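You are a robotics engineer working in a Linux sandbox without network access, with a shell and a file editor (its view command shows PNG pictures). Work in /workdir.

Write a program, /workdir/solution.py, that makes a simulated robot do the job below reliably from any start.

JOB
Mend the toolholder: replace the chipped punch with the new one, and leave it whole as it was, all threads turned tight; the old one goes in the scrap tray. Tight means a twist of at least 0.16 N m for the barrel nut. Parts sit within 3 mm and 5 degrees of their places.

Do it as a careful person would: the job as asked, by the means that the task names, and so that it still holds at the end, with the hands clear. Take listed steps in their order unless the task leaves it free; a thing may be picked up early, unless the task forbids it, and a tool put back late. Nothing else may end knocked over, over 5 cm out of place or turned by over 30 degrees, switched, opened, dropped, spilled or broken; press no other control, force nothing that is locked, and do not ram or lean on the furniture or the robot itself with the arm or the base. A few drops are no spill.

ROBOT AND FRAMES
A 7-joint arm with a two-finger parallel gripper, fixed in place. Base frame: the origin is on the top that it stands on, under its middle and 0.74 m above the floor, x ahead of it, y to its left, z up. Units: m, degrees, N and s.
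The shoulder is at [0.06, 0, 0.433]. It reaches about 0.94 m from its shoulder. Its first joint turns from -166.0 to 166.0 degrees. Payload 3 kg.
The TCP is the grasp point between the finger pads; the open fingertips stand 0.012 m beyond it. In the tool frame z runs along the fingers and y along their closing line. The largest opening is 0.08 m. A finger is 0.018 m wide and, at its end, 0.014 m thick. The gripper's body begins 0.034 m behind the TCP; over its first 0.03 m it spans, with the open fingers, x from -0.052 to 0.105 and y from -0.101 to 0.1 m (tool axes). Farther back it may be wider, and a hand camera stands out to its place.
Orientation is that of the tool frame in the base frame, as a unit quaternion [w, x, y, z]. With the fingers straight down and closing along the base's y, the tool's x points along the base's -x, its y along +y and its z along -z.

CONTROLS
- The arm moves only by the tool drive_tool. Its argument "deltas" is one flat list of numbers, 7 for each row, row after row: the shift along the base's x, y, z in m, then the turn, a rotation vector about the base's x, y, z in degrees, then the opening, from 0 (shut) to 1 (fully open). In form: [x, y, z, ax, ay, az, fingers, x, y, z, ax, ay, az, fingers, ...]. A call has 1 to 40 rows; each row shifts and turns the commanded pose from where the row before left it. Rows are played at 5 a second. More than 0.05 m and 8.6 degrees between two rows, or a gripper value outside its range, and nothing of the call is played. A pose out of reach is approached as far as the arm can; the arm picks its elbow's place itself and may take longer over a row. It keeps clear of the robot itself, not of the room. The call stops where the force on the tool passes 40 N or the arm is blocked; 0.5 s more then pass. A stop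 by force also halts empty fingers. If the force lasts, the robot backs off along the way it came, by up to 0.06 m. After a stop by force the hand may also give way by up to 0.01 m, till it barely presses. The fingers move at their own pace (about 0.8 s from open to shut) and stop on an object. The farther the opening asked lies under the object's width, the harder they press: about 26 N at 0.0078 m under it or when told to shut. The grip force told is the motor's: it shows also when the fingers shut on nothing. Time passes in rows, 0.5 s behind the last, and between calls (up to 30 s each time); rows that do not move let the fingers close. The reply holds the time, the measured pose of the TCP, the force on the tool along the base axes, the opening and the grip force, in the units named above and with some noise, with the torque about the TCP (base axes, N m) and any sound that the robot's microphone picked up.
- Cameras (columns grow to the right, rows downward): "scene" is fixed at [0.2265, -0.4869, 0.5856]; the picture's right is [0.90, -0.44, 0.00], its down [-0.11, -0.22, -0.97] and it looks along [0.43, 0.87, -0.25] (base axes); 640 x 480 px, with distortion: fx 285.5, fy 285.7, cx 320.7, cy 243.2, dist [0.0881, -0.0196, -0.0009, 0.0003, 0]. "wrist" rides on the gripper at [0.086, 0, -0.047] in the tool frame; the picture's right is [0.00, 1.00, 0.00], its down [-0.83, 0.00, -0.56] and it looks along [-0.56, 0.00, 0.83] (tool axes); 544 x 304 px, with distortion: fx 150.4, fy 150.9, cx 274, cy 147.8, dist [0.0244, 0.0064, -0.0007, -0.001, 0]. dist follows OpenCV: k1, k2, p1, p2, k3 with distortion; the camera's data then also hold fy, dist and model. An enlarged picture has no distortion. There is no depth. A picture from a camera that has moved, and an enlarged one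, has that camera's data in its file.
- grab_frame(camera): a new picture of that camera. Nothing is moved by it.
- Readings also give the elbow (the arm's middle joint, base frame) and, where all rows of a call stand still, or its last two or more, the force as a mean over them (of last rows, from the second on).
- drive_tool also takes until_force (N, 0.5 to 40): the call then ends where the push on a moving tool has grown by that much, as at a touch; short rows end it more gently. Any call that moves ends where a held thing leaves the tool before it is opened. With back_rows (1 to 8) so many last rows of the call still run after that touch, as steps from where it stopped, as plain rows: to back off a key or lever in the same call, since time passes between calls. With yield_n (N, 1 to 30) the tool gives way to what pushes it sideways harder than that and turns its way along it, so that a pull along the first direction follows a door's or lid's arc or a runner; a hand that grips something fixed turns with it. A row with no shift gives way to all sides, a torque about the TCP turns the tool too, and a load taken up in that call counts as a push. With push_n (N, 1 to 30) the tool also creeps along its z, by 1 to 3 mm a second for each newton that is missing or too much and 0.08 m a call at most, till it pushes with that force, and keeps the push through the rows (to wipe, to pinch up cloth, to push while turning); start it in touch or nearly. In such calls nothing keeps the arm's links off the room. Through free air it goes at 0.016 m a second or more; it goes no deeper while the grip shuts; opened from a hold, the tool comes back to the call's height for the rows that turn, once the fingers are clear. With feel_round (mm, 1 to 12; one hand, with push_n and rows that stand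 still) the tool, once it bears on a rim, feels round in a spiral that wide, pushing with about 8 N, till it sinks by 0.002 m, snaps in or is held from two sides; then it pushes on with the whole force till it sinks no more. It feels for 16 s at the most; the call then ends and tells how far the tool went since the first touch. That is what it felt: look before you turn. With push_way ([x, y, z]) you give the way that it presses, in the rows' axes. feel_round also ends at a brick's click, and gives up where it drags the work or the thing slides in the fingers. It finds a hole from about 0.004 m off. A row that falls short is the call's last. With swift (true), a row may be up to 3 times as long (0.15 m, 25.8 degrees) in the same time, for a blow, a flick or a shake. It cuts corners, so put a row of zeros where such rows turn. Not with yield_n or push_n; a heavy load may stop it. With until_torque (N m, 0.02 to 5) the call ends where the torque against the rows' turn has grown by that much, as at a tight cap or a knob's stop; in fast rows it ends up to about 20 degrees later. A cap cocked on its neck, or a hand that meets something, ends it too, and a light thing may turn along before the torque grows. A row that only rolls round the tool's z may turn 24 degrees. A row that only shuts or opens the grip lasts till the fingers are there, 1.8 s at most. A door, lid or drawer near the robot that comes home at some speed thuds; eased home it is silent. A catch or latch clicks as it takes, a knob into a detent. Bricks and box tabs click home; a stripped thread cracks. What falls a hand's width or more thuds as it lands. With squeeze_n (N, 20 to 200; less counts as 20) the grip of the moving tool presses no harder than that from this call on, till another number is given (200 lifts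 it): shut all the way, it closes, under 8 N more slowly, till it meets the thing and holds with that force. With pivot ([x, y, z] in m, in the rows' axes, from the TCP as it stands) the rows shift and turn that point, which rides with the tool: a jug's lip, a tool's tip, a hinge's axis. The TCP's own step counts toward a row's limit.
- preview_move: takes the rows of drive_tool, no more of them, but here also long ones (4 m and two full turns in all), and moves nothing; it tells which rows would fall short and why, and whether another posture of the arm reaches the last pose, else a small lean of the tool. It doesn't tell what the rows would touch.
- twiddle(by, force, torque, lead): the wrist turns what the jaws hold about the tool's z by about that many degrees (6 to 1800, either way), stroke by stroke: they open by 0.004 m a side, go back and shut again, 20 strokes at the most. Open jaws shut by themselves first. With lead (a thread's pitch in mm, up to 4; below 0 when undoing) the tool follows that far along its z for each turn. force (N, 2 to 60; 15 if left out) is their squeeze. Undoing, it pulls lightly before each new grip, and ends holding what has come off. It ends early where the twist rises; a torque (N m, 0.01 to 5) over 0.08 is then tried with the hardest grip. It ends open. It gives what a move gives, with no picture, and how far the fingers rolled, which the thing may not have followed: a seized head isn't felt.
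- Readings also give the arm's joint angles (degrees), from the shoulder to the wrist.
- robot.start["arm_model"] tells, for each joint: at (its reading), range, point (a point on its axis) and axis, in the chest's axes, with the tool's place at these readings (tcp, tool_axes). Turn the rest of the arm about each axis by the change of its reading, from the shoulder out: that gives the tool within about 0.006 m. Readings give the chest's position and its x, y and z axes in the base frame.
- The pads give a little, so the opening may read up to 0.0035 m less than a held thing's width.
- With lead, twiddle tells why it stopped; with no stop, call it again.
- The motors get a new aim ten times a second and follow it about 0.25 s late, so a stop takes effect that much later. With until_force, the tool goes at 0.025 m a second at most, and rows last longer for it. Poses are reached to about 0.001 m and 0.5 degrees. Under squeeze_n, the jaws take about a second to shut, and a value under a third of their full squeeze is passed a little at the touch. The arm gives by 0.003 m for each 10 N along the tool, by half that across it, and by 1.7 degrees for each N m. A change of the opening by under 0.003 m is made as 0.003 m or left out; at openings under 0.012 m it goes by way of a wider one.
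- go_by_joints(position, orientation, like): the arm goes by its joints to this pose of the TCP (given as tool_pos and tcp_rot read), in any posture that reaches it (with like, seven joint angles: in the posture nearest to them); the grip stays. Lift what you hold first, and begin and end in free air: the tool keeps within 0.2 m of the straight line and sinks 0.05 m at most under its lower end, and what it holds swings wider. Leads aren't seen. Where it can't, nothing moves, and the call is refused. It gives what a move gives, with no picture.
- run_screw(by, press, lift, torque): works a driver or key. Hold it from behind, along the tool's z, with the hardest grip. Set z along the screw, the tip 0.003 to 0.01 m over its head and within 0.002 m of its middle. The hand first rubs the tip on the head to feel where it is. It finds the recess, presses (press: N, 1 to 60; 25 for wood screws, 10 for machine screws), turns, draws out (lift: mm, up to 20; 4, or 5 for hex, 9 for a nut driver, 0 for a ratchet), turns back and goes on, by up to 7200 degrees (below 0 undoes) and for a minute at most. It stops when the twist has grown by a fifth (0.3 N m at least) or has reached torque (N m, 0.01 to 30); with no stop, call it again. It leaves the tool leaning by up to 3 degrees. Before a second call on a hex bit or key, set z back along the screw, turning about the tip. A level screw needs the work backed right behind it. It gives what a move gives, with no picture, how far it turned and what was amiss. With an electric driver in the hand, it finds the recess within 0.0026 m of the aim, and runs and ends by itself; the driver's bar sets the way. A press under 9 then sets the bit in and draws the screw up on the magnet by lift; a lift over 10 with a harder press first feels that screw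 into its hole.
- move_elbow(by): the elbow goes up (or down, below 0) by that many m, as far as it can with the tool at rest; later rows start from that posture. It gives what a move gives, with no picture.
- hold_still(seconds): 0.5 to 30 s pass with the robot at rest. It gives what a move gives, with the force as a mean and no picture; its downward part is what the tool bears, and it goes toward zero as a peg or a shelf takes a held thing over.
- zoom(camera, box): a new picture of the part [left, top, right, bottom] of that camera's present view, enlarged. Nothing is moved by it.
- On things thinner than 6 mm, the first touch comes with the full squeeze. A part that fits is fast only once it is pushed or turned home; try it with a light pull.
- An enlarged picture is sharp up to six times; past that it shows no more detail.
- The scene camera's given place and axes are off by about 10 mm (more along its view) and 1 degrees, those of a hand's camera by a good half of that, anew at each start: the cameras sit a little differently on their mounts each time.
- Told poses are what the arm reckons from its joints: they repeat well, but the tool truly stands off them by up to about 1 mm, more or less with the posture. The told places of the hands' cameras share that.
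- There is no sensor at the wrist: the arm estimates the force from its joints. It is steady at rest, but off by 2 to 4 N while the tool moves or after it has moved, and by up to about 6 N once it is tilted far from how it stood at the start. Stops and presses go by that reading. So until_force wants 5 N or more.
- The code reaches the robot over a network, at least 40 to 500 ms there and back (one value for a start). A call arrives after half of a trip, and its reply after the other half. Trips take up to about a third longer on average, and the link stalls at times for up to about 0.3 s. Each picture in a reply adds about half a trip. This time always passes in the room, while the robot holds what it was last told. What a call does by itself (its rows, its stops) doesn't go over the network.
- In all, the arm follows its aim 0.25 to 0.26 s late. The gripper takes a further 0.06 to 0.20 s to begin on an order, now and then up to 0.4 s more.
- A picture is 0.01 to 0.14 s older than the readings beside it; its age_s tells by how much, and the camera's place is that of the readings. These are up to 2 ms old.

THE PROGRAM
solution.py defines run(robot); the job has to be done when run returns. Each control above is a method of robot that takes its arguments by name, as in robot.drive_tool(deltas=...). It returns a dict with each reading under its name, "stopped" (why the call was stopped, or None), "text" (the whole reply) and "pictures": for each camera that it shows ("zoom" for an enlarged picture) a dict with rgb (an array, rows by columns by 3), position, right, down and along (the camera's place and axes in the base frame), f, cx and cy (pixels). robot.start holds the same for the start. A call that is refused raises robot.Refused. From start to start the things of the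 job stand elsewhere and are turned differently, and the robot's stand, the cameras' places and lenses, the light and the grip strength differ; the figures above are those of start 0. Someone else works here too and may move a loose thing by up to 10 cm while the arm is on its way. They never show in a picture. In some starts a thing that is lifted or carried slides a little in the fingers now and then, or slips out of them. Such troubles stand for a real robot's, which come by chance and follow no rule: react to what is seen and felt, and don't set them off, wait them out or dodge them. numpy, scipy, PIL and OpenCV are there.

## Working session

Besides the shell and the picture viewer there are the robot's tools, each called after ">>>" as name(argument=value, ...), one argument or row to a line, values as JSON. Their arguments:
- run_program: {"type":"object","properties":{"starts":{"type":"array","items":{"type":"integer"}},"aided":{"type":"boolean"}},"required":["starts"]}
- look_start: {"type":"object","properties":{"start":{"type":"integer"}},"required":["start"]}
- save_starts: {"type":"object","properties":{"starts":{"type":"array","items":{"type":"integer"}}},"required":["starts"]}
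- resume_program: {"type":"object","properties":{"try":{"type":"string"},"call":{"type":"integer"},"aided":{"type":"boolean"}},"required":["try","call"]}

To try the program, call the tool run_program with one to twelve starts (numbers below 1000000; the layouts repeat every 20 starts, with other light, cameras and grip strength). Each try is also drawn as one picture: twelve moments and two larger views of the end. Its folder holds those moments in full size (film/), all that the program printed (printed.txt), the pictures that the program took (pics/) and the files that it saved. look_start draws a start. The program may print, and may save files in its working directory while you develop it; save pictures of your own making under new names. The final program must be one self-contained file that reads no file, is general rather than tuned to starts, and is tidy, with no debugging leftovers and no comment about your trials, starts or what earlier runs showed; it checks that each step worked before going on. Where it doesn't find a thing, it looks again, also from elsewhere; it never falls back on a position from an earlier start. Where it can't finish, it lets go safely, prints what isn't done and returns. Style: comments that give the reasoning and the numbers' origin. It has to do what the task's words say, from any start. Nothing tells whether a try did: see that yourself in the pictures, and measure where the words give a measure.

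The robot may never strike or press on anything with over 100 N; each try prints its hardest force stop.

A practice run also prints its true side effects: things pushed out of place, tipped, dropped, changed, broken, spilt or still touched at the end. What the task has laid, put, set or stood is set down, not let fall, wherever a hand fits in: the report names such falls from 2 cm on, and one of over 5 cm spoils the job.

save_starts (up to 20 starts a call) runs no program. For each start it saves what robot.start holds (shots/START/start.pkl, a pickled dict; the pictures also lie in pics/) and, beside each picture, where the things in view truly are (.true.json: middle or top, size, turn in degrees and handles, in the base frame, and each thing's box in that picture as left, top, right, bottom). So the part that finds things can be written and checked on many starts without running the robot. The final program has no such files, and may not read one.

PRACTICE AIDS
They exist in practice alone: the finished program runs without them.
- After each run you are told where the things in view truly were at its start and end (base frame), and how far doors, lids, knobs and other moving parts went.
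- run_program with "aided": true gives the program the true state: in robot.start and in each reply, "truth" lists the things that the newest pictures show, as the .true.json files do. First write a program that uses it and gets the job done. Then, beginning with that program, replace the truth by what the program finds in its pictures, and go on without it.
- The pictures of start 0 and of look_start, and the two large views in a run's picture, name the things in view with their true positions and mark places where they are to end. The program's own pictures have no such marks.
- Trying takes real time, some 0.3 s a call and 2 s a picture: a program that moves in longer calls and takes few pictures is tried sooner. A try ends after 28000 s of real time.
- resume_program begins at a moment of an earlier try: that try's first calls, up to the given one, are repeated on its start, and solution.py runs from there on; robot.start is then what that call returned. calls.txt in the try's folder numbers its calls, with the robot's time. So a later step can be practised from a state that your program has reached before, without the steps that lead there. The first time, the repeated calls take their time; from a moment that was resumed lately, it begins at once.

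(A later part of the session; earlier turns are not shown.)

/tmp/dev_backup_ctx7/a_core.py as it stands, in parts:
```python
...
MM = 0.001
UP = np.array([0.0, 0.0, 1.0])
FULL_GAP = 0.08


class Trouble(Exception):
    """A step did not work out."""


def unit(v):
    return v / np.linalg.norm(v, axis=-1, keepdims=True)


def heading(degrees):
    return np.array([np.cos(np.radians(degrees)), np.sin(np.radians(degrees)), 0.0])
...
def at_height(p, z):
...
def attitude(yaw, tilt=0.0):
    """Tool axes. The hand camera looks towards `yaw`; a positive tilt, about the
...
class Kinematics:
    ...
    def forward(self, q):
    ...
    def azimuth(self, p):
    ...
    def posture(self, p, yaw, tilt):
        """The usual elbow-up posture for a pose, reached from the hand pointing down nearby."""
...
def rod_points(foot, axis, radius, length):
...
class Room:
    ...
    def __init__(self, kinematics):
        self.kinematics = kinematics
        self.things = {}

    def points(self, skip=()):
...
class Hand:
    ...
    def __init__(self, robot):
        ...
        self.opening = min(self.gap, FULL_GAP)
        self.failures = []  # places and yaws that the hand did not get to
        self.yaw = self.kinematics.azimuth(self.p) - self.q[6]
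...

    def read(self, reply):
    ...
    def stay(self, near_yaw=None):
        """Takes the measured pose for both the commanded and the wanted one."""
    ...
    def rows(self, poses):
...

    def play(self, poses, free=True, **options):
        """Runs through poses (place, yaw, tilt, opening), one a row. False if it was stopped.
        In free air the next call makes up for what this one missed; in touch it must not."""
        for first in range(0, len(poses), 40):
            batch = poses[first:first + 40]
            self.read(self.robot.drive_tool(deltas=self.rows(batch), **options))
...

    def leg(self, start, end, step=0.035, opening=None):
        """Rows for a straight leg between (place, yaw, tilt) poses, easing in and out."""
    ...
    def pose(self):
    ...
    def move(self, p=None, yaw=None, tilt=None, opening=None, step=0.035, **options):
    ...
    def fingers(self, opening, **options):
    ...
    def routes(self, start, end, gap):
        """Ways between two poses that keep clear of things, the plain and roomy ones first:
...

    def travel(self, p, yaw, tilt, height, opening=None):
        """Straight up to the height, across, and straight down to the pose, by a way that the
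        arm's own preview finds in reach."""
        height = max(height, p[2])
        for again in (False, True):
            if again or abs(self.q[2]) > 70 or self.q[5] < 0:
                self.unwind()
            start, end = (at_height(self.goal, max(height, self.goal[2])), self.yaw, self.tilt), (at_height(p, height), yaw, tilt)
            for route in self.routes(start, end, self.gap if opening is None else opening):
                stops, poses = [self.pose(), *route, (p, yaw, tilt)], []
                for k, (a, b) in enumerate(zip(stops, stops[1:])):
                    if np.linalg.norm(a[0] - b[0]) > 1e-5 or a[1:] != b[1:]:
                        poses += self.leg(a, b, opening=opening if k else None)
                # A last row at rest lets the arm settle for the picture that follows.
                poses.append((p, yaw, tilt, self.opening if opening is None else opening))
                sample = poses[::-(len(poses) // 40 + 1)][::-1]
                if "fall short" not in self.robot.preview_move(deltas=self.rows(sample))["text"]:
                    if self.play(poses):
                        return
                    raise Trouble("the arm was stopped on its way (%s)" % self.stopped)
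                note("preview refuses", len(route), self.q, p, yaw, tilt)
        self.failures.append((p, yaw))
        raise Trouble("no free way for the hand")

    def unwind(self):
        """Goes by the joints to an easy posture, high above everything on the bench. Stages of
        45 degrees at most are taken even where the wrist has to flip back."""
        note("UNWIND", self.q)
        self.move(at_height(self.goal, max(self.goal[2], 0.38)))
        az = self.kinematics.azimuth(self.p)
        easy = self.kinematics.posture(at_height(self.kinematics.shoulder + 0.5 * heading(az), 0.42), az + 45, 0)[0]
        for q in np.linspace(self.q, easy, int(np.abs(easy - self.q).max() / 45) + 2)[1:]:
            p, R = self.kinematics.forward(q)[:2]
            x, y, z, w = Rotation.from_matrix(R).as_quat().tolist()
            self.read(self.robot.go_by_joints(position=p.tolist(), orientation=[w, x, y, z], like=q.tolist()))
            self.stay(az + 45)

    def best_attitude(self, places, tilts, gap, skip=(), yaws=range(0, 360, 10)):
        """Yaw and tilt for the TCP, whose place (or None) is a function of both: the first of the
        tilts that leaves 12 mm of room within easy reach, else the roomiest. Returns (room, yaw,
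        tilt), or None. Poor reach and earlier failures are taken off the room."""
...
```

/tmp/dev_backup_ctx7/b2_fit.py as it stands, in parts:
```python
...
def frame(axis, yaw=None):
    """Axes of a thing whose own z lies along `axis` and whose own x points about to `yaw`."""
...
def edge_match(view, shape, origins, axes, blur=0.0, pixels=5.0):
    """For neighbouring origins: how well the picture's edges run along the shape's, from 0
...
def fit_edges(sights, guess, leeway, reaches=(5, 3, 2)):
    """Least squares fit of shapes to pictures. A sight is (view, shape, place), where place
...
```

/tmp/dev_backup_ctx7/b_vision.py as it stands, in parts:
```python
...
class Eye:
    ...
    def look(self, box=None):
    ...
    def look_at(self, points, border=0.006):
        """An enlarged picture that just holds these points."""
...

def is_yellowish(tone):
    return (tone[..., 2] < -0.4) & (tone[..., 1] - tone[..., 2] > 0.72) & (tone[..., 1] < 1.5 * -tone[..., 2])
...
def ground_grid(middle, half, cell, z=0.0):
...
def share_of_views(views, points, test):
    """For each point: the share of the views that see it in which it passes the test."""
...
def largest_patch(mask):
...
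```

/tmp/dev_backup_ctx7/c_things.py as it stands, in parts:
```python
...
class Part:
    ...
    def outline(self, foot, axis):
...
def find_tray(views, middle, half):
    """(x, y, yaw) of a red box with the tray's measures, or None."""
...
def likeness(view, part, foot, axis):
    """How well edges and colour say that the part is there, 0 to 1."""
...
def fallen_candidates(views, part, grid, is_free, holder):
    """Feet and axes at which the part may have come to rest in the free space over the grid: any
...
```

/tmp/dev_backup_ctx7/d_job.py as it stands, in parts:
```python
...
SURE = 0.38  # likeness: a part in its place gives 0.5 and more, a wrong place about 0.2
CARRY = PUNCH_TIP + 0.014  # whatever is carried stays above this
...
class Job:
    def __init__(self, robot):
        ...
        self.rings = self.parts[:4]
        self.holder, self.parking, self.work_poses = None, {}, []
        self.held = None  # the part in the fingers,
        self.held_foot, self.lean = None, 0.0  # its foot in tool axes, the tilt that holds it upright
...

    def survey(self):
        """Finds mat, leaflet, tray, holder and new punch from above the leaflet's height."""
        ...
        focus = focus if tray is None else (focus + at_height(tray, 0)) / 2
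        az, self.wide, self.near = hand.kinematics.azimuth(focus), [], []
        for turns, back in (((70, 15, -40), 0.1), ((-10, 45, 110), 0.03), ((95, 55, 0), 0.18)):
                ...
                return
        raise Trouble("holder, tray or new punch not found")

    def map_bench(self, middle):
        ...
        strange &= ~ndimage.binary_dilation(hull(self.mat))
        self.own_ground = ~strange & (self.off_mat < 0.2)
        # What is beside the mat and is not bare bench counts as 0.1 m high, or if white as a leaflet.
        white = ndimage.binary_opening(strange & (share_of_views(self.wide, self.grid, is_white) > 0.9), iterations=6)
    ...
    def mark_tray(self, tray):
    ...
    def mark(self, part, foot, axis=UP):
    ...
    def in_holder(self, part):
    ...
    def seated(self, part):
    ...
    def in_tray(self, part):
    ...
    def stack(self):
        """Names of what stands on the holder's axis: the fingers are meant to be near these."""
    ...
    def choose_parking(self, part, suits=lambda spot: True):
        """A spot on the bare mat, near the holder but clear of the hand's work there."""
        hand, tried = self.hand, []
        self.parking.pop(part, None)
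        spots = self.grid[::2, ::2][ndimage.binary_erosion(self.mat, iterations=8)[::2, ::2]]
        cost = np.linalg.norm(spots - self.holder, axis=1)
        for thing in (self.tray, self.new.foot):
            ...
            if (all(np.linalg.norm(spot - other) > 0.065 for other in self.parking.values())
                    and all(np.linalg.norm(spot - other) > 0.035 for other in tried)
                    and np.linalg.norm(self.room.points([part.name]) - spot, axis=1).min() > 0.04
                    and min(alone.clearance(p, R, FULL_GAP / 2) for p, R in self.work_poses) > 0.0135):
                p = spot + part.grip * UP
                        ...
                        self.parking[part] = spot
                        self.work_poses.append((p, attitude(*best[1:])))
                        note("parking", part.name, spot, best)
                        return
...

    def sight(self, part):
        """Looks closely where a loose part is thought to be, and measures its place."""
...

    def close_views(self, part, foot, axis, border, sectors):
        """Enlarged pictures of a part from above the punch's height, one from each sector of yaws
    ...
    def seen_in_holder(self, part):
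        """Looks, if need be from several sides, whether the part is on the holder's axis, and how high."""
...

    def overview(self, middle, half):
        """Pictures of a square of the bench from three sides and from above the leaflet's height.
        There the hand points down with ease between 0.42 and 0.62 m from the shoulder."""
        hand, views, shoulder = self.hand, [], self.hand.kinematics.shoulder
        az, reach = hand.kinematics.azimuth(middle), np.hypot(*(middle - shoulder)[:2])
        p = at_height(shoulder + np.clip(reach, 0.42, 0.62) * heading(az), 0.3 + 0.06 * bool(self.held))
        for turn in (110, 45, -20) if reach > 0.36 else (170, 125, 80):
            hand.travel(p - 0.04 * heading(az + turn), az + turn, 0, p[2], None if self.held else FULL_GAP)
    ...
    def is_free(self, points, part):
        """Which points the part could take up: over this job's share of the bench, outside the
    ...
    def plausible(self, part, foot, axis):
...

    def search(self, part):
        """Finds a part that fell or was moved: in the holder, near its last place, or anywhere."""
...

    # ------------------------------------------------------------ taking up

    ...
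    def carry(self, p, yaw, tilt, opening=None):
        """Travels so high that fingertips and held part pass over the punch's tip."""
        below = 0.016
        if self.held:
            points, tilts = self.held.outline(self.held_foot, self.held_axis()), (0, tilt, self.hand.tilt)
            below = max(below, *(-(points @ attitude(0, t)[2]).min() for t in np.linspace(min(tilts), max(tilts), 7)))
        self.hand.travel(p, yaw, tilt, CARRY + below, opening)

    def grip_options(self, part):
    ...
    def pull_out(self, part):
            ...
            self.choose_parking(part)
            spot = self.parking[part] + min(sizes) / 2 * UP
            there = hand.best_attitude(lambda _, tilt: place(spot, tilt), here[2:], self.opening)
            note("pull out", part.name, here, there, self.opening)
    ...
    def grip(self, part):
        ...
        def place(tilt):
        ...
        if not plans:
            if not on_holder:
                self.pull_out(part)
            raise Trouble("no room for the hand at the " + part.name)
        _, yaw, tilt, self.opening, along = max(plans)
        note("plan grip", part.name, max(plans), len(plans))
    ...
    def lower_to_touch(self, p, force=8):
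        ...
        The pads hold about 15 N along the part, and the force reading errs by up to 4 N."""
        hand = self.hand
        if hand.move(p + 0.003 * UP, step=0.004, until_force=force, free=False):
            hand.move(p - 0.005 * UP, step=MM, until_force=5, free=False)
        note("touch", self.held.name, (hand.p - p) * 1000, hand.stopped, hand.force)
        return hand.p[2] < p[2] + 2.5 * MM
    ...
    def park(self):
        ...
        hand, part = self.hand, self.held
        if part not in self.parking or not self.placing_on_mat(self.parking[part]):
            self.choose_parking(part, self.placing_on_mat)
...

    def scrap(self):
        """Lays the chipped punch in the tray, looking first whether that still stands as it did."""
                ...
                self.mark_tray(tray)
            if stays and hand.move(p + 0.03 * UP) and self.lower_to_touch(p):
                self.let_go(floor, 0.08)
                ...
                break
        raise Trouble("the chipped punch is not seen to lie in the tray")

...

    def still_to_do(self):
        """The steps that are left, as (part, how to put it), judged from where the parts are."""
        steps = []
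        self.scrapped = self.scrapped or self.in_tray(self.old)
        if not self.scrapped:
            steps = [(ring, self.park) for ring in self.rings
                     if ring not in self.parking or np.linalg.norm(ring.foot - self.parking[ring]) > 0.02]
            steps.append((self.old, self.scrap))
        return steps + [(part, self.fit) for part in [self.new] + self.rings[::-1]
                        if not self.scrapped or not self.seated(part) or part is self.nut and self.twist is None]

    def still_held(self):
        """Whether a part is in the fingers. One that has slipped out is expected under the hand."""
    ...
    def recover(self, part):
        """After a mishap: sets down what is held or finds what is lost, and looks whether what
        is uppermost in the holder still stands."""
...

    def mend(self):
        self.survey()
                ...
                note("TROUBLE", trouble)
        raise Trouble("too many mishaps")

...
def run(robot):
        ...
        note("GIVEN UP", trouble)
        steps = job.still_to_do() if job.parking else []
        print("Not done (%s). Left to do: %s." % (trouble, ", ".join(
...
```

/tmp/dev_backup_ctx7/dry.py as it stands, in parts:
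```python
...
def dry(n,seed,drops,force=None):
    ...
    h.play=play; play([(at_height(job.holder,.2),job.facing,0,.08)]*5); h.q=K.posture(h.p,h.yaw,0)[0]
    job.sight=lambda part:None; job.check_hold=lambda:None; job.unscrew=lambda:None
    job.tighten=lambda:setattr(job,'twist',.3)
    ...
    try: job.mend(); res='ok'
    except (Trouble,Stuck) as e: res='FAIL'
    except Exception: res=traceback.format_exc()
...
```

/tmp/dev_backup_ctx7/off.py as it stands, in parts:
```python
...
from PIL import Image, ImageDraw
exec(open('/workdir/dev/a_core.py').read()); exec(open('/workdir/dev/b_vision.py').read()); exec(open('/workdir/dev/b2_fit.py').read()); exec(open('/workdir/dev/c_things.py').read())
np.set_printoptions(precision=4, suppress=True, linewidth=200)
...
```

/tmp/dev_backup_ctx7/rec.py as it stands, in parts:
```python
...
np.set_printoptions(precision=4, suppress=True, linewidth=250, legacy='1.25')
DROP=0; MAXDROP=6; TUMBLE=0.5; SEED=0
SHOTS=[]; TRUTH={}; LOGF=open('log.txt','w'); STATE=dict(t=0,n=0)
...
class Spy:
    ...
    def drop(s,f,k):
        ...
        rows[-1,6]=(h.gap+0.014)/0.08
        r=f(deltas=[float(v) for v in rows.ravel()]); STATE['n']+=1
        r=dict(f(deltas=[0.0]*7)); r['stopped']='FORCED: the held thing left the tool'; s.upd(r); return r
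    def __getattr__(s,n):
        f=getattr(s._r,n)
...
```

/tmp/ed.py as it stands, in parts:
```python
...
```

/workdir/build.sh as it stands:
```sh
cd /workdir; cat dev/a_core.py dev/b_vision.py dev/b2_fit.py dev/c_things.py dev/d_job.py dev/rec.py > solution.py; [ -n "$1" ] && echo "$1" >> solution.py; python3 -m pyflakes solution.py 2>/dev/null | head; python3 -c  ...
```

```bash
cd /workdir; cat > /tmp/e1.py <<'E'
exec(open('/tmp/ed.py').read())
e=Ed('a_core.py')
e.sub('''FULL_GAP = 0.08


class Trouble(Exception):
    """A step did not work out."""
''','''FULL_GAP = 0.08
MAST = np.array([-0.16, 0.165, 0.0])  # of the robot itself: 0.06 m thick and 0.93 m high
PATIENCE = 2000  # seconds before the job is given up; it takes about 450 without a mishap


class Trouble(Exception):
    """A step did not work out."""


class GivenUp(Exception):
    """There is no use in trying again."""
''')
e.sub('''        self.things = {}
''','''        self.things = {"mast": rod_points(MAST, UP, 0.03, 0.93)[::5]}
''')
e.sub('''        self.failures = []  # places''','''        self.deadline = self.reply["clock"] + PATIENCE
        self.failures = []  # places''')
e.between('''    def travel(self, p, yaw, tilt, height, opening=None):''','''    def best_attitude''','''    def travel(self, p, yaw, tilt, height, opening=None):
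        """Straight up to the height, across, and straight down to the pose, by a way that the
        arm's own preview finds in reach."""
        if self.reply["clock"] > self.deadline:
            raise GivenUp("too many mishaps")
        height = max(height, p[2])
        for again in (False, True):
            if again or abs(self.q[2]) > 70 or self.q[5] < -10:
                self.unwind()
            start, end = (at_height(self.goal, max(height, self.goal[2])), self.yaw, self.tilt), (at_height(p, height), yaw, tilt)
            for route in self.routes(start, end, self.gap if opening is None else opening):
                stops, poses = [self.pose(), *route, (p, yaw, tilt)], []
                for k, (a, b) in enumerate(zip(stops, stops[1:])):
                    if np.linalg.norm(a[0] - b[0]) > 1e-5 or a[1:] != b[1:]:
                        poses += self.leg(a, b, opening=opening if k else None)
                # A last row at rest lets the arm settle for the picture that follows.
                poses.append((p, yaw, tilt, self.opening if opening is None else opening))
                sample = poses[::-(len(poses) // 40 + 1)][::-1]
                if "fall short" not in self.robot.preview_move(deltas=self.rows(sample))["text"]:
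                    if self.play(poses):
                        return
                    self.failures.append((p, yaw))
                    raise Trouble("the arm was stopped on its way (%s)" % self.stopped)
                note("preview refuses", len(route), self.q, p, yaw, tilt)
        self.failures.append((p, yaw))
        raise Trouble("no free way for the hand")

    def by_joints(self, q, pose=None):
        """Goes to a posture, or to a pose in the posture nearest to it. False if that is refused or stopped."""
        p, R = pose or self.kinematics.forward(q)[:2]
        x, y, z, w = Rotation.from_matrix(R).as_quat().tolist()
        try:
            self.read(self.robot.go_by_joints(position=p.tolist(), orientation=[w, x, y, z], like=q.tolist()))
        except self.robot.Refused:
            note("by joints refused", q)
            return False
        note("by joints", self.q, self.stopped)
        self.stay(self.kinematics.azimuth(self.p) - self.q[6])
        return not self.stopped

    def unwind(self):
        """Goes by the joints to an easy posture, high above everything on the bench."""
        note("UNWIND", self.q)
        kinematics, height = self.kinematics, 0.42
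        if self.goal[2] < height - MM:
            self.move(at_height(self.goal, height))
        az = kinematics.azimuth(self.p)
        home = np.clip(az, -85, 85)
        easy = kinematics.posture(at_height(kinematics.shoulder + 0.5 * heading(home), height), home + 45, 0)[0]
        if not self.by_joints(easy) and self.reply["elbow"][0] < MAST[0] + 0.06:
            # The forearm is caught behind the mast. It swings on, away from the wall behind the
            # bench, is raised upright, and comes down again before the robot.
            away = at_height(kinematics.shoulder + 0.5 * heading(az + 60), height), attitude(self.yaw + 60)
            if self.by_joints(self.q + [60, 0, 0, 0, 0, 0, 0], away):
                all(self.by_joints(q * [1, 0, 1, 0, 1, 0, 1] + [0, 0, 0, 15, 0, 60, 0]) for q in (self.q, easy))
        # What is refused at one go is mostly taken in stages.
        for _ in range(6):
            if np.abs(easy - self.q).max() < 25 or not any(self.by_joints(self.q + share * (easy - self.q)) for share in (1, 0.5, 0.25)):
                break

''')
e.sub('''        """Runs through poses (place, yaw, tilt, opening), one a row. False if it was stopped.
        In free air the next call makes up for what this one missed; in touch it must not."""
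''','''        """Runs through poses (place, yaw, tilt, opening), one a row. False if it was stopped.
        In free air the next call makes up for what this one missed; in touch it must not."""
        self.level()
''')
e.sub('''    def play(self, poses,''','''    def level(self):
        """Poses are planned with a level closing line; a move by the joints may have ended otherwise."""
        turn = Rotation.from_matrix(attitude(self.yaw, self.tilt) @ self.aim_R.T).as_rotvec(degrees=True)
        count = int(np.linalg.norm(turn) / 5) + 1
        if count > 1:
            self.read(self.robot.drive_tool(deltas=[0.0, 0.0, 0.0, *(turn / count).tolist(), float(self.opening / FULL_GAP)] * count))
            self.aim, self.aim_R = self.p, self.R

    def play(self, poses,''')
e.save()
E
python3 /tmp/e1.py; grep -n "PATIENCE" dev/*.py; cat > /tmp/t1.py <<'E'
exec(open('/workdir/dev/off.py').read())
# all 'scrapped' shots with the tray from the log
import re
ims=[]
for f in sorted(glob.glob('/workdir/runs/02[5-7]_*/shots.pkl')):
    S=pickle.load(open(f,'rb')); eye=FakeEye(S[0]['cast'])
    for d in S:
        if d['tag']=='chipped punch scrapped':
            v=mkview(d,eye); v.tag=f.split('/')[-2]; ims.append(img(v,.45)); break
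print(len(ims)); sheet(ims[:30],6)
E
python3 /tmp/t1.py
```

```text
dev/a_core.py:14:PATIENCE = 2000  # seconds before the job is given up; it takes about 450 without a mishap
dev/a_core.py:191:        self.deadline = self.reply["clock"] + PATIENCE
dev/d_job.py:9:PATIENCE = 45  # steps and recoveries before the job is given up; it takes 10 without a mishap
dev/d_job.py:667:        for _ in range(PATIENCE):Traceback (most recent call last):
  File "/tmp/t1.py", line 6, in <module>
    S=pickle.load(open(f,'rb')); eye=FakeEye(S[0]['cast'])
EOFError: Ran out of input
```

View /tmp/a.png

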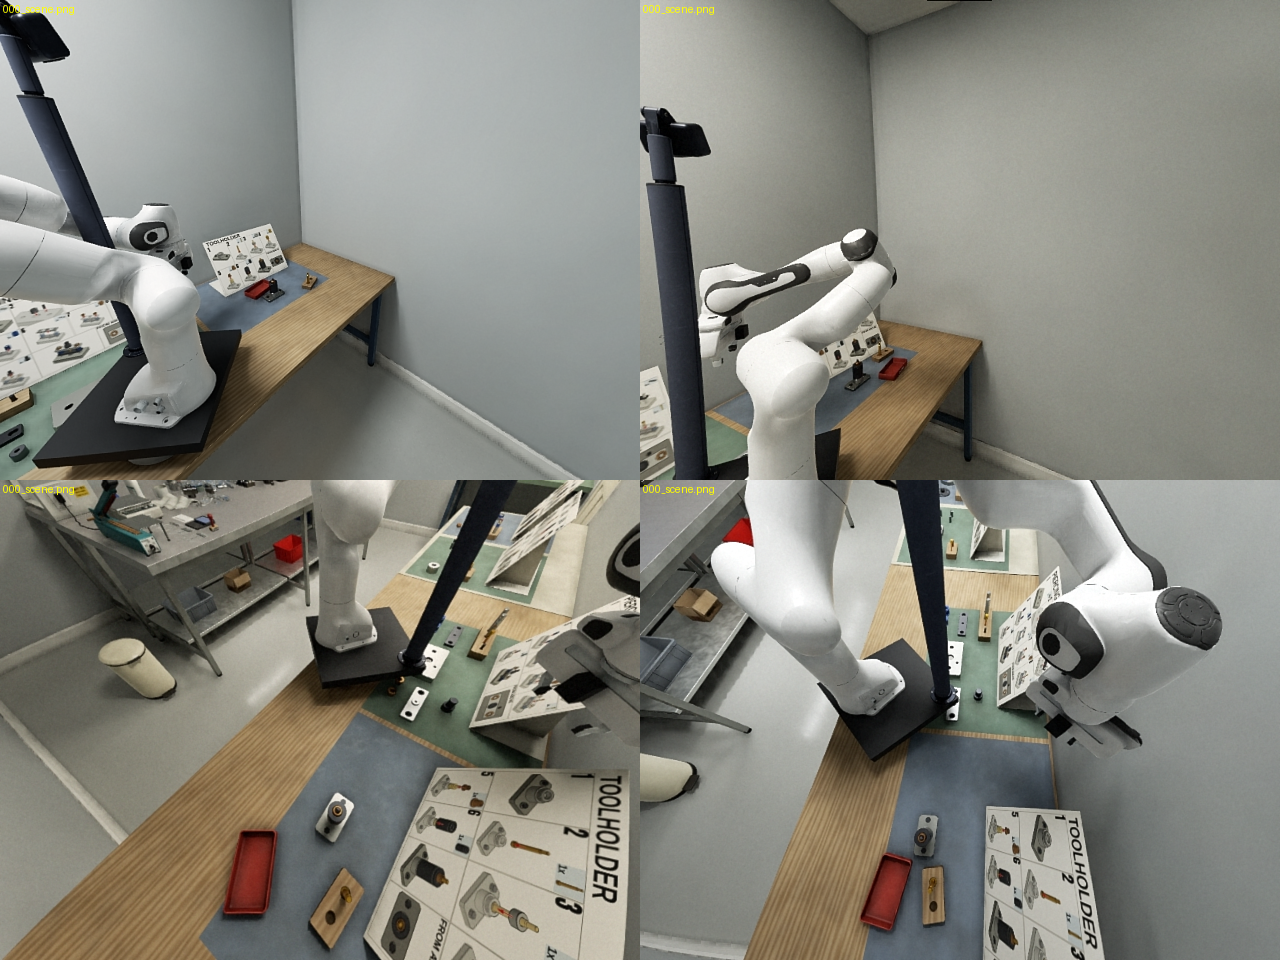

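```bash
cd /workdir; sed -i "s/    S=pickle.load(open(f,'rb')); eye/    if __import__('os').path.getsize(f)<10: continue\n    S=pickle.load(open(f,'rb')); eye/" /tmp/t1.py; python3 /tmp/t1.py; du -sh runs; df -h /workdir | tail -1
```

```text
5.1G	runs
/dev/vda        252G  6.8G   75G   9% /Traceback (most recent call last):
  File "/tmp/t1.py", line 7, in <module>
    S=pickle.load(open(f,'rb')); eye=FakeEye(S[0]['cast'])
EOFError: Ran out of input
```

View /tmp/a.png

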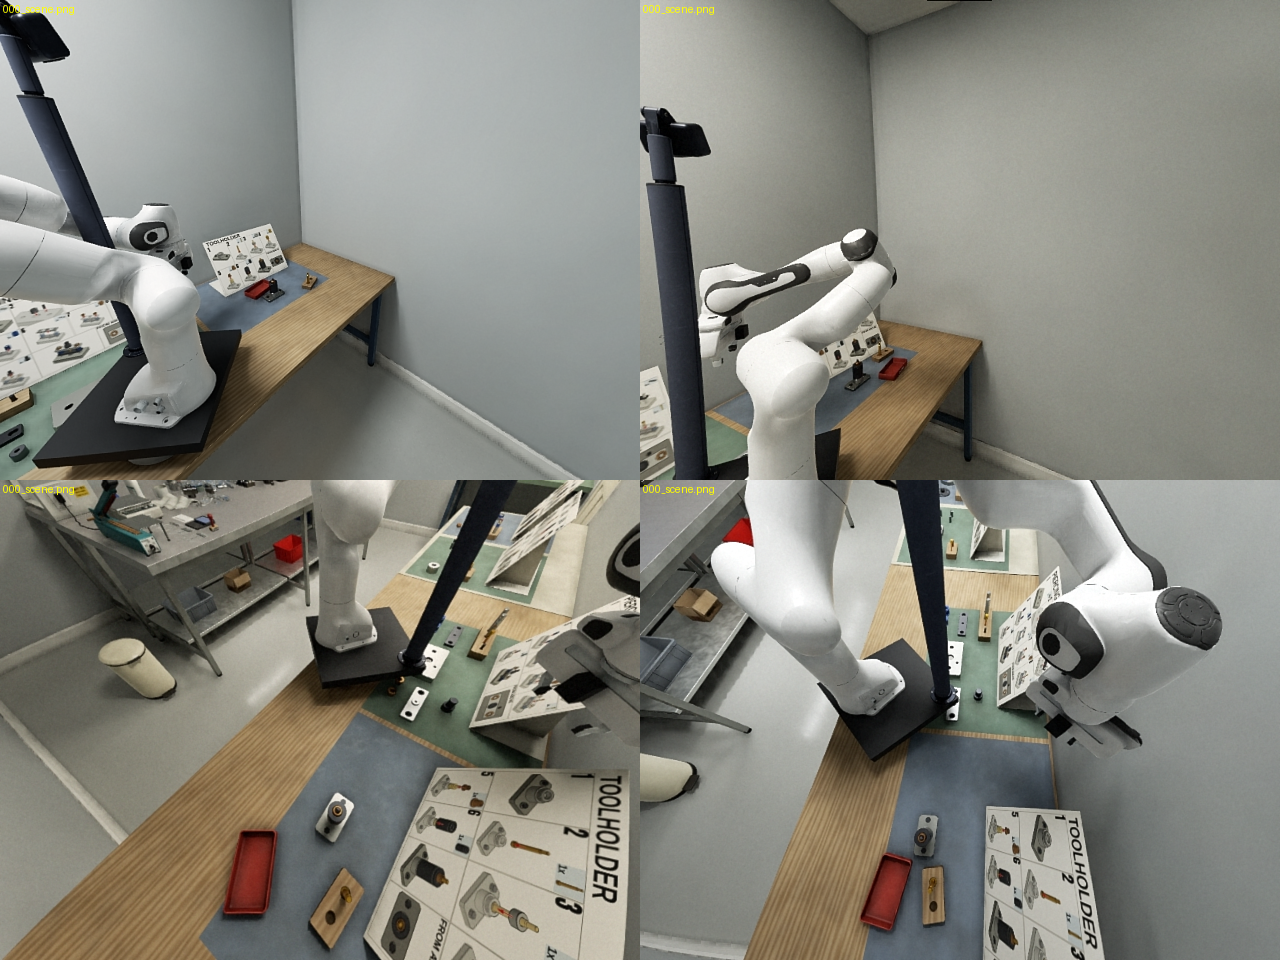

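```bash
cd /workdir; cat > /tmp/t1.py <<'E'
exec(open('/workdir/dev/off.py').read())
import re
ims=[]; C=[]
for f in sorted(glob.glob('/workdir/runs/02[5-7]_*/shots.pkl')):
    try: S=pickle.load(open(f,'rb'))
    except Exception: print('bad',f); continue
    eye=FakeEye(S[0]['cast']); L=open(f.replace('shots.pkl','log.txt')).read()
    trays=[(int(m[0]),np.array(m[1].split(),float)) for m in re.findall(r'^ *(\d+) +[\d.]+ tray \[([^\]]*)\]',L,re.M)]
    for d in S:
        if d['tag'] in('chipped punch scrapped','tray'):
            C.append((f.split('/')[-2],d,[t for n,t in trays if n<=d['call']][-1]))
    for d in S:
        if d['tag']=='chipped punch scrapped':
            v=mkview(d,eye); v.tag=f.split('/')[-2]; ims.append(img(v,.45)); break
pickle.dump(C,open('/tmp/trays.pkl','wb'))
print(len(ims)); sheet(ims[:30],6)
E
python3 /tmp/t1.py
```

```text
bad /workdir/runs/027_start118/shots.pkl
25
```

View /tmp/a.png

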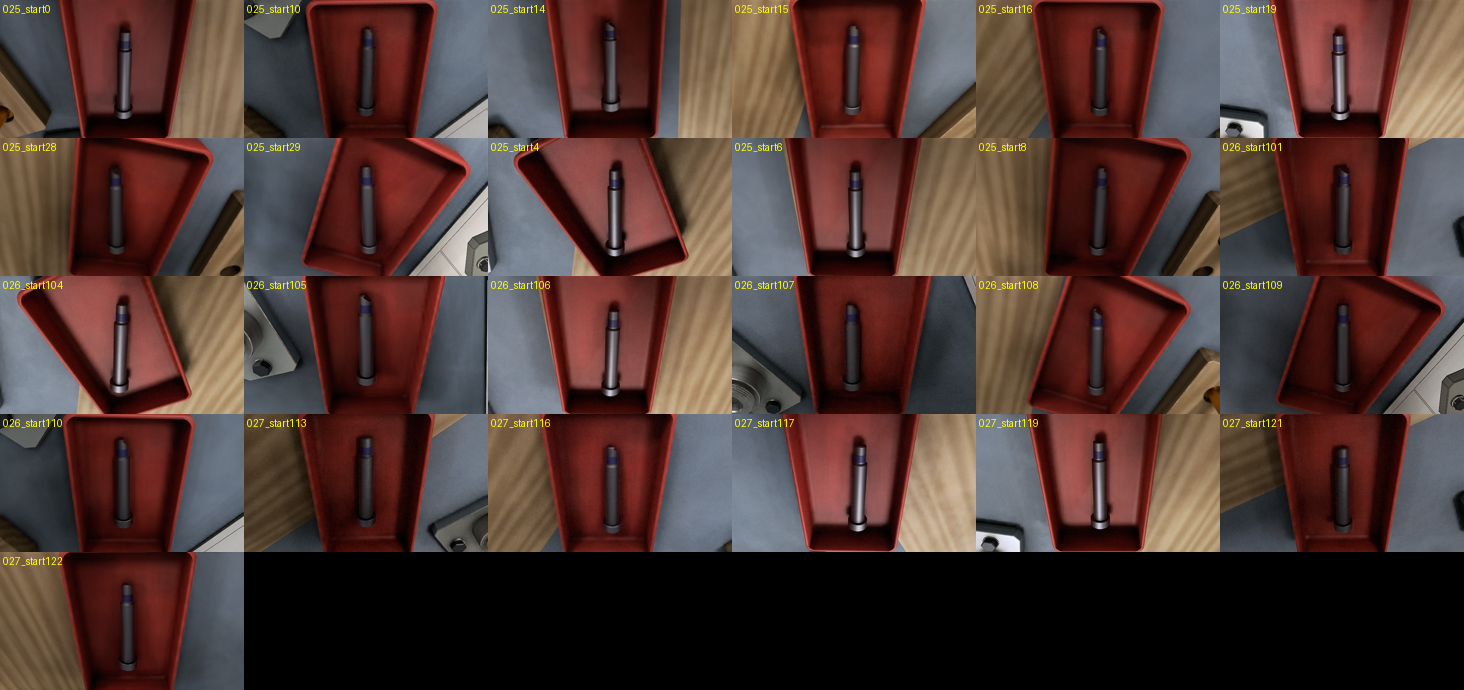

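```bash
cd /workdir; cat > /tmp/t2.py <<'E'
exec(open('/workdir/dev/off.py').read())
C=pickle.load(open('/tmp/trays.pkl','rb'))
def patch(v,tray):
    local=np.stack(np.meshgrid(np.arange(-.062,.063,.002),np.arange(-.034,.035,.002),[.010],indexing='ij'),-1)[:,:,0]
    floor=at_height(tray,0)+local@frame(UP,tray[2]).T
    m=share_of_views([v],floor,lambda t:t[...,1]<.35)>.5
    m=largest_patch(ndimage.binary_opening(m,iterations=1))
    P=floor[m]
    return m.sum()*4, (P.mean(0) if len(P) else 0), np.ptp(local[m],axis=0)[:2] if len(P) else 0
for n,d,t in C:
    eye=FakeEye(d['cast']); eye.mount=d['mount']; eye.doubt=.002; v=mkview(d,eye)
    if d['tag']!='tray': print(n,*patch(v,t),d['truth'].get('chipped punch',{}).get('centre'))
E
python3 /tmp/t2.py
```

```text
025_start0 812 [0.2791 0.503  0.01  ] [0.088 0.012] [0.287, 0.511, 0.011]
025_start10 708 [0.5856 0.3931 0.01  ] [0.086 0.012] [0.577, 0.387, 0.011]
025_start14 700 [0.4081 0.6742 0.01  ] [0.084 0.012] [0.415, 0.682, 0.011]
025_start15 732 [0.3715 0.6655 0.01  ] [0.086 0.01 ] [0.367, 0.656, 0.011]
025_start16 712 [0.3832 0.6601 0.01  ] [0.084 0.01 ] [0.381, 0.649, 0.011]
025_start19 820 [0.3307 0.597  0.01  ] [0.086 0.014] [0.336, 0.606, 0.011]
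025_start28 724 [0.4087 0.7074 0.01  ] [0.082 0.024] [0.4, 0.697, 0.011]
025_start29 780 [0.2013 0.7999 0.01  ] [0.082 0.042] [0.197, 0.792, 0.011]
025_start4 796 [0.3128 0.4427 0.01  ] [0.082 0.04 ] [0.319, 0.453, 0.011]
025_start6 720 [0.4369 0.4674 0.01  ] [0.082 0.012] [0.446, 0.475, 0.011]
025_start8 732 [0.4029 0.7106 0.01  ] [0.086 0.022] [0.396, 0.703, 0.011]
026_start101 696 [0.3766 0.6695 0.01  ] [0.082 0.012] [0.381, 0.659, 0.011]
026_start104 684 [0.3132 0.4405 0.01  ] [0.066 0.038] [0.322, 0.454, 0.011]
026_start105 812 [0.2263 0.7576 0.01  ] [0.086 0.012] [0.216, 0.753, 0.011]
026_start106 736 [0.4386 0.4656 0.01  ] [0.084 0.014] [0.446, 0.473, 0.011]
026_start107 808 [0.1431 0.6113 0.01  ] [0.088 0.012] [0.131, 0.61, 0.011]
026_start108 736 [0.4023 0.7155 0.01  ] [0.078 0.036] [0.396, 0.705, 0.011]
026_start109 736 [0.1991 0.8007 0.01  ] [0.082 0.04 ] [0.196, 0.792, 0.011]
026_start110 764 [0.5843 0.3913 0.01  ] [0.084 0.012] [0.576, 0.385, 0.011]
027_start113 724 [0.3831 0.5639 0.01  ] [0.086 0.01 ] [0.383, 0.554, 0.011]
027_start116 724 [0.3831 0.6639 0.01  ] [0.086 0.01 ] [0.381, 0.654, 0.011]
027_start117 824 [0.3658 0.6212 0.01  ] [0.086 0.014] [0.377, 0.624, 0.011]
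027_start119 804 [0.3342 0.5988 0.01  ] [0.086 0.012] [0.341, 0.608, 0.011]
027_start121 700 [0.3779 0.6708 0.01  ] [0.086 0.012] [0.381, 0.662, 0.011]
027_start122 700 [0.385  0.6061 0.01  ] [0.086 0.01 ] [0.378, 0.6, 0.011]
```

```bash
cd /workdir; cat > /tmp/e2.py <<'E'
exec(open('/tmp/ed.py').read())
e=Ed('d_job.py')
e.sub('''PATIENCE = 45  # steps and recoveries before the job is given up; it takes 10 without a mishap
''','''STEPS = 60  # with recoveries, before the job is given up; it takes 10 without a mishap
''')
e.sub('''        self.holder, self.parking, self.work_poses = None, {}, []
''','''        self.holder, self.parking, self.blocked, self.work_poses = None, {}, [], []
''')
e.between('''    def survey(self):''','''        az, self.wide, self.near =''','''    def find_work(self):
        """A point between the middles of mat and tray, looking all round from up to three places."""
        hand, around = self.hand, []
        hand.unwind()
        home = hand.kinematics.azimuth(hand.p)
        for az in np.minimum([home, home - 45, home + 45], 100):
            for turn in (45, -55, 145):
                hand.travel(at_height(hand.kinematics.shoulder + 0.5 * heading(az), 0.42), az + turn, 0, 0.42, FULL_GAP)
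                around.append(keep("pan", self.eye.look()))
            grid = ground_grid(hand.p, 0.7, 0.005)
            mat = largest_patch(ndimage.binary_opening(share_of_views(around, grid, is_mat) > 0.5, iterations=3))
            tray = find_tray(around, grid[mat].mean(0), 0.5) if mat.any() else None
            if tray is not None:
                return (grid[mat].mean(0) + at_height(tray, 0)) / 2
        raise GivenUp("no work mat with a scrap tray in sight")

    def survey(self):
        """Finds mat, leaflet, tray, holder and new punch from above the leaflet's height."""
        hand, eye, focus = self.hand, self.eye, self.find_work()
''')
e.sub('''        raise Trouble("holder, tray or new punch not found")''','''        raise GivenUp("holder, tray or new punch not found")''')
e.sub('''        self.own_ground = ~strange & (self.off_mat < 0.2)
''','''        # The bench ends at a wall, just behind the leaflet's upper edge.
        self.own_ground = ~strange & (self.off_mat < 0.2) & ((self.grid - at_height(leaflet, 0)) @ heading(leaflet[2] + 90) < 0.134)
''')
e.sub('''                    and all(np.linalg.norm(spot - other) > 0.035 for other in tried)
''','''                    and all(np.linalg.norm(spot - other) > 0.07 for other in self.blocked)
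                    and all(np.linalg.norm(spot - other) > 0.035 for other in tried)
''')
e.between('''    def sight(self, part):''','''    def close_views''','''    def seen_in_place(self, part, view=None):
        """Looks closely whether a loose part is where it is thought to be, and measures its place."""
        axes = frame(part.axis)
        view = view or keep(part.name + " at", self.eye.look_at(part.outline(part.foot, part.axis), 0.008))
        spots = ground_grid(part.foot, 0.008, 0.5 * MM, part.foot[2]).reshape(-1, 3)
        guess = spots[np.argmax(edge_match(view, part.shape, spots, axes, 2.0))]
        foot = fit_edges([(view, part.shape, lambda x: (x, axes, None))], guess, [2 * MM, 2 * MM, 0.5 * MM])
        like = likeness(view, part, foot, part.axis)
        note("sight", part.name, foot, "moved", (foot - part.foot) * 1000, "like %.2f" % like)
        if like > SURE:
            self.mark(part, at_height(foot, part.foot[2]), part.axis)
        return like > SURE

''')
e.sub('''    def overview(self, middle, half):
        """Pictures of a square of the bench from three sides and from above the leaflet's height.
        There the hand points down with ease between 0.42 and 0.62 m from the shoulder."""
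        hand, views, shoulder = self.hand, [], self.hand.kinematics.shoulder
        az, reach = hand.kinematics.azimuth(middle), np.hypot(*(middle - shoulder)[:2])
        p = at_height(shoulder + np.clip(reach, 0.42, 0.62) * heading(az), 0.3 + 0.06 * bool(self.held))
''','''    def seen_in_tray(self, views):
        """Whether the chipped punch lies in the tray: it hides 700 to 800 mm2 of the red floor."""
        tray = find_tray(views, self.tray, 0.22)
        if tray is None:
            return False
        self.mark_tray(tray)
        grid = ground_grid(tray, 0.072, 0.002, 0.01)
        inside = np.all(np.abs((grid - at_height(tray, 0.01)) @ frame(UP, tray[2])) < [0.062, 0.034, 1], -1)
        grey = grid[largest_patch(ndimage.binary_opening(inside & (share_of_views(views, grid, is_steel) > 0.5)))]
        note("grey in tray", 4 * len(grey))
        if 400 < 4 * len(grey) < 1400:
            axis = np.linalg.svd(grey - grey.mean(0))[2][0]
            self.mark(self.old, grey.mean(0) - self.old.shape.height / 2 * axis, axis)
            self.scrapped = True
        return self.scrapped

    def overview(self, middle, half):
        """Pictures of a square of the bench from three sides and from above the leaflet's height.
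        There the hand points down with ease between 0.42 and 0.62 m from the shoulder, as long
        as it keeps away from the mast and from the wall behind the leaflet."""
        hand, views, shoulder = self.hand, [], self.hand.kinematics.shoulder
        reach, back = np.hypot(*(middle - shoulder)[:2]), heading(self.leaflet[2] + 90)
        p = at_height(shoulder + np.clip(reach, 0.42, 0.62) * heading(min(hand.kinematics.azimuth(middle), 100)), 0.3 + 0.06 * bool(self.held))
        p -= max((p - at_height(self.leaflet, 0)) @ back, 0) * back
        az = hand.kinematics.azimuth(p)
''')
e.between('''    def search(self, part):''','''    # ------------------------------------------------------------ taking up''','''    def seen_near(self, part, middle):
        """Looks for a part, any way up, within 0.13 m of a point."""
        views, fits = self.overview(middle, 0.11), []
        note("searching", part.name, repr([float(v) for v in middle.round(4)]))
        poses = fallen_candidates(views, part, ground_grid(middle, 0.132, 0.003), lambda p: self.is_free(p, part), self.holder)
        for foot, axis in [pose for pose in poses if self.plausible(part, *pose)][:3]:
            fits.append(self.examine(part, foot, axis))
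            if fits[-1][2] > 0.6:
                break
        foot, axis, like = max(fits, key=lambda fit: fit[2], default=(None, None, 0.0))
        if like > SURE:
            self.mark_found(part, foot, axis, views)
        return like > SURE

    def search(self, part):
        """Finds a part that may have fallen or been moved: in its place, in the holder, or anywhere."""
        if part.name in self.room.things and not self.in_holder(part) and any(
                self.seen_in_place(part, view) for view in self.close_views(part, part.foot, part.axis, 0.008, [(-90, 180)])):
            return
        self.room.things.pop(part.name, None)
        if np.hypot(*(part.foot - self.holder)[:2]) < 0.05 and self.seen_in_holder(part):
            return
        if part is self.old and np.hypot(*(part.foot - self.tray)[:2]) < 0.15 and self.seen_in_tray(self.overview(at_height(self.tray, 0), 0.1)):
            return
        # The second set of tiles has its middles on the corners of the first.
        for half in (0.36, 0.27):
            tiles = ground_grid(part.foot, half, 0.18).reshape(-1, 3)
            for middle in tiles[np.argsort(np.linalg.norm(tiles - part.foot, axis=1), kind="stable")]:
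                with contextlib.suppress(Trouble):
                    if self.is_free(ground_grid(middle, 0.09, 0.01, 0.04), part).mean() > 0.05 and self.seen_near(part, middle):
                        return
        raise GivenUp("the %s is not to be seen" % part.name)

''')
e.sub('''        """Travels so high that fingertips and held part pass over the punch's tip."""
        below = 0.016
''','''        """Travels so high that fingertips and held part pass over the punch's tip. Under the nut's
        height the way down is felt, since someone may have put a loose part there."""
        hand, below = self.hand, 0.016
''')
e.sub('''(0, tilt, self.hand.tilt)''','''(0, tilt, hand.tilt)''')
e.sub('''        self.hand.travel(p, yaw, tilt, CARRY + below, opening)
''','''        safe = at_height(p, max(p[2], self.nut.shape.height + 0.006 + below))
        hand.travel(safe, yaw, tilt, CARRY + below, opening)
        if safe[2] > p[2] and not hand.move(p, step=0.005, until_force=10):
            hand.failures.append((p, yaw))
            raise Trouble("something is in the hand's way")
''')
e.sub('''        if not on_holder:
            self.sight(part)
        hand.move(at_height(place(tilt), top + 0.018))
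''','''        if not (on_holder or self.seen_in_place(part)):
            raise Trouble("the %s is not where it was" % part.name)
        hand.move(at_height(place(tilt), hand.goal[2]))
''')
e.between('''        spot = self.parking[part]
        # From above the tray's''','''    def scrap(self):''','''        # The spot counts as blocked unless the part gets down on it.
        spot = self.parking.pop(part)
        self.blocked.append(spot)
        if not self.lower_to_touch(self.hover(spot, 0.032, self.placing_on_mat)):
            raise Trouble("something is in the way on the mat")
        self.parking[part] = self.blocked.pop()
        self.let_go(spot, part.shape.height)
        if not self.seen_in_place(part):
            raise Trouble("the %s does not stay where it was put" % part.name)

''')
e.between('''            if stays and hand.move(p + 0.03 * UP)''','''        raise Trouble("the chipped punch is not seen''','''            if stays and self.lower_to_touch(p):
                self.let_go(floor, 0.08)
                if self.seen_in_tray([keep("chipped punch scrapped", eye.look_at(self.room.things["tray"], 0.02))]):
                    return
                break
''')
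e.between('''    def still_to_do(self):''','''    def still_held''','''    def still_to_do(self):
        """The steps that are left, as (part, how to put it), judged from where the parts are.
        A ring that is off its spot may be in the hand's way, so it is put there unless it goes on next."""
        self.scrapped = self.scrapped or self.in_tray(self.old)
        to_fit = [part for part in [self.new] + self.rings[::-1]
                  if not self.scrapped or not self.seated(part) or part is self.nut and self.twist is None]
        strays = [ring for ring in self.rings if ring in to_fit[1:]
                  and (ring not in self.parking or np.linalg.norm(ring.foot - self.parking[ring]) > 0.02)]
        return ([(ring, self.park) for ring in strays] + [(self.old, self.scrap)] * (not self.scrapped)
                + [(part, self.fit) for part in to_fit])

''')
e.between('''        """After a mishap: sets down''','''    def mend''','''        """After a mishap: sets down what is held or finds what is lost. Then it looks whether the
        other loose parts, and what is uppermost in the holder, still are where they were."""
        hand = self.hand
        if self.still_held():
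            self.park()
        else:
            hand.fingers(max(self.opening, hand.opening), free=False, squeeze_n=200)
            self.search(part)
        loose = [other for other in self.parts if not self.in_holder(other) and not (other is self.old and self.scrapped)]
        for other in [other for other in self.parts if self.in_holder(other)][:1] + loose:
            if other is not part:
                self.search(other)
        self.blocked.clear()

''')
e.sub('''range(PATIENCE)''','''range(STEPS)''')
e.sub('''        raise Trouble("too many mishaps")''','''        raise GivenUp("too many mishaps")''')
e.sub('''        hand = self.hand
        with contextlib.suppress(Trouble):
            if self.still_held():''','''        hand = self.hand
        hand.deadline = np.inf
        with contextlib.suppress(Trouble):
            if self.still_held():''')
e.sub('''if job.parking else []''','''if job.work_poses else []''')
e.save()
e=Ed('rec.py')
e.sub('''            STATE['n']+=1
            if DROP''','''            STATE['n']+=1
            if STATE['n']>MAXCALLS: raise SystemError('dev call cap')
            if DROP''')
e.sub("DROP=0; MAXDROP=6;","PATIENCE=1300; MAXCALLS=1100; DROP=0; MAXDROP=6;")
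e.save()
e=Ed('dry.py')
e.sub("job.sight=lambda part:None","job.seen_in_place=lambda part,view=None:True")
e.sub("except (Trouble,Stuck) as e","except (Trouble,Stuck,GivenUp) as e")
e.save()
E
python3 /tmp/e2.py; sh build.sh; cat >> /tmp/t2.py <<'E'
print([ (n, 4*largest_patch(ndimage.binary_opening(share_of_views([mkview(d,FakeEye(d['cast']))],ground_grid(d['truth']['chipped punch']['centre'],.05,.002,.01),is_steel)>.5)).sum()) for n,d,t in C if d['tag']!='tray'])
E
cat > /tmp/t3.py <<'E'
exec(open('/workdir/dev/off.py').read())
C=pickle.load(open('/tmp/trays.pkl','rb'))
def patch(v,tray,test):
    grid = ground_grid(tray, 0.072, 0.002, 0.01)
    inside = np.all(np.abs((grid - at_height(tray, 0.01)) @ frame(UP, tray[2])) < [0.062, 0.034, 1], -1)
    return 4*int(largest_patch(ndimage.binary_opening(inside & (share_of_views([v], grid, test) > 0.5))).sum())
out=[]
for n,d,t in C:
    eye=FakeEye(d['cast']); eye.mount=d['mount']; eye.doubt=.002; v=mkview(d,eye)
    if d['tag']!='tray': out.append([patch(v,t,f) for f in (is_steel,lambda t:t[...,1]<.35,lambda t:t[...,1]<.5)])
print(np.array(out).T)
E
python3 /tmp/t3.py
```

```text
[[ 624  616  584  568  584  656  568  608  632  508  480  576  624  640  576  608  584  476  600  476  592  616  604  552  580]
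 [ 784  764  708  728  720  808  724  772  804  752  736  704  756  784  736  764  728  728  740  740  764  776  744  736  736]
 [ 888  836  800  836  812  928  816  856 1188  808  848  800 1424  864  816  912  840  804  820  840  876 1648  880  828  816]]
```

```bash
cd /workdir; cat > /tmp/e3.py <<'E'
exec(open('/tmp/ed.py').read())
e=Ed('d_job.py')
e.sub("share_of_views(views, grid, is_steel) > 0.5)))]","share_of_views(views, grid, is_far_from_red) > 0.5)))]")
e.sub("self.blocked, self.work_poses = None, {}, [], []","self.blocked, self.work_poses = None, {}, [], {}")
e.sub('''        self.parking.pop(part, None)
        spots =''','''        self.parking.pop(part, None)
        self.work_poses.pop((part, "mat"), None)
        spots =''')
e.sub("for p, R in self.work_poses)","for p, R in self.work_poses.values())")
e.sub('''                        self.work_poses.append((p, attitude(*best[1:])))
''','''                        self.work_poses[part, "mat"] = (p, attitude(*best[1:]))
''')
e.sub('''            self.work_poses.append((p, attitude(*best[1:])))
''','''            self.work_poses[part, "holder"] = (p, attitude(*best[1:]))
''')
e.between('''        if part not in self.parking or not self.placing_on_mat(self.parking[part]):''','''        self.let_go(spot, part.shape.height)''','''        spot = self.parking.get(part)
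        if spot is None or any(spot is other for other in self.blocked) or not self.placing_on_mat(spot):
            self.choose_parking(part, self.placing_on_mat)
        # The spot counts as blocked until the part has got down on it.
        spot = self.parking[part]
        self.blocked.append(spot)
        if not self.lower_to_touch(self.hover(spot, 0.032, self.placing_on_mat)):
            raise Trouble("something is in the way on the mat")
        self.blocked.pop()
''')
e.save()
e=Ed('b_vision.py')
e.sub('''def is_yellowish(tone):''','''def is_far_from_red(tone):
    return tone[..., 1] < 0.35


def is_yellowish(tone):''')
e.save()
E
python3 /tmp/e3.py; sh build.sh; time python3 dev/dry.py 0 "[0]" "range(20)" 2>&1 | cut -c1-200
```

```text
 0/0 ok 12s minroom 11 | nut nos spr col pun pun col spr nos nut | {}
 1/0 ok 17s minroom 11 | nut nos spr col pun pun col spr nos nut | {}
 2/0 ok 12s minroom 12 | nut nos spr col pun pun col spr nos nut | {}
 3/0 ok 11s minroom 11 | nut nos spr col pun pun col spr nos nut | {}
 4/0 ok 24s minroom 7 | nut nos spr col pun pun col spr nos nut | {}
 5/0 ok 14s minroom 11 | nut nos spr col pun pun col spr nos nut | {}
 6/0 ok 11s minroom 12 | nut nos spr col pun pun col spr nos nut | {}
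 7/0 ok 12s minroom 12 | nut nos spr col pun pun col spr nos nut | {}
 8/0 ok 13s minroom 7 | nut nos spr col pun pun col spr nos nut | {}
 9/0 ok 9s minroom 2 | nut nos spr col pun pun col spr nos nut | {}
10/0 ok 12s minroom 11 | nut nos spr col pun pun col spr nos nut | {}
11/0 ok 15s minroom 10 | nut nos spr col pun pun col spr nos nut | {}
12/0 ok 9s minroom 10 | nut nos spr col pun pun col spr nos nut | {}
13/0 ok 15s minroom 11 | nut nos spr col pun pun col spr nos nut | {}
14/0 ok 11s minroom 11 | nut nos spr col pun pun col spr nos nut | {}
15/0 ok 11s minroom 11 | nut nos spr col pun pun col spr nos nut | {}
16/0 ok 11s minroom 11 | nut nos spr col pun pun col spr nos nut | {}
17/0 ok 16s minroom 12 | nut nos spr col pun pun col spr nos nut | {}
18/0 ok 13s minroom 12 | nut nos spr col pun pun col spr nos nut | {}
19/0 ok 15s minroom 11 | nut nos spr col pun pun col spr nos nut | {}
real	2m54.795s
user	5m25.097s
sys	0m2.701s
```

```bash
cd /workdir; sh build.sh "STEPS=0"
```

```text
(no output)
```

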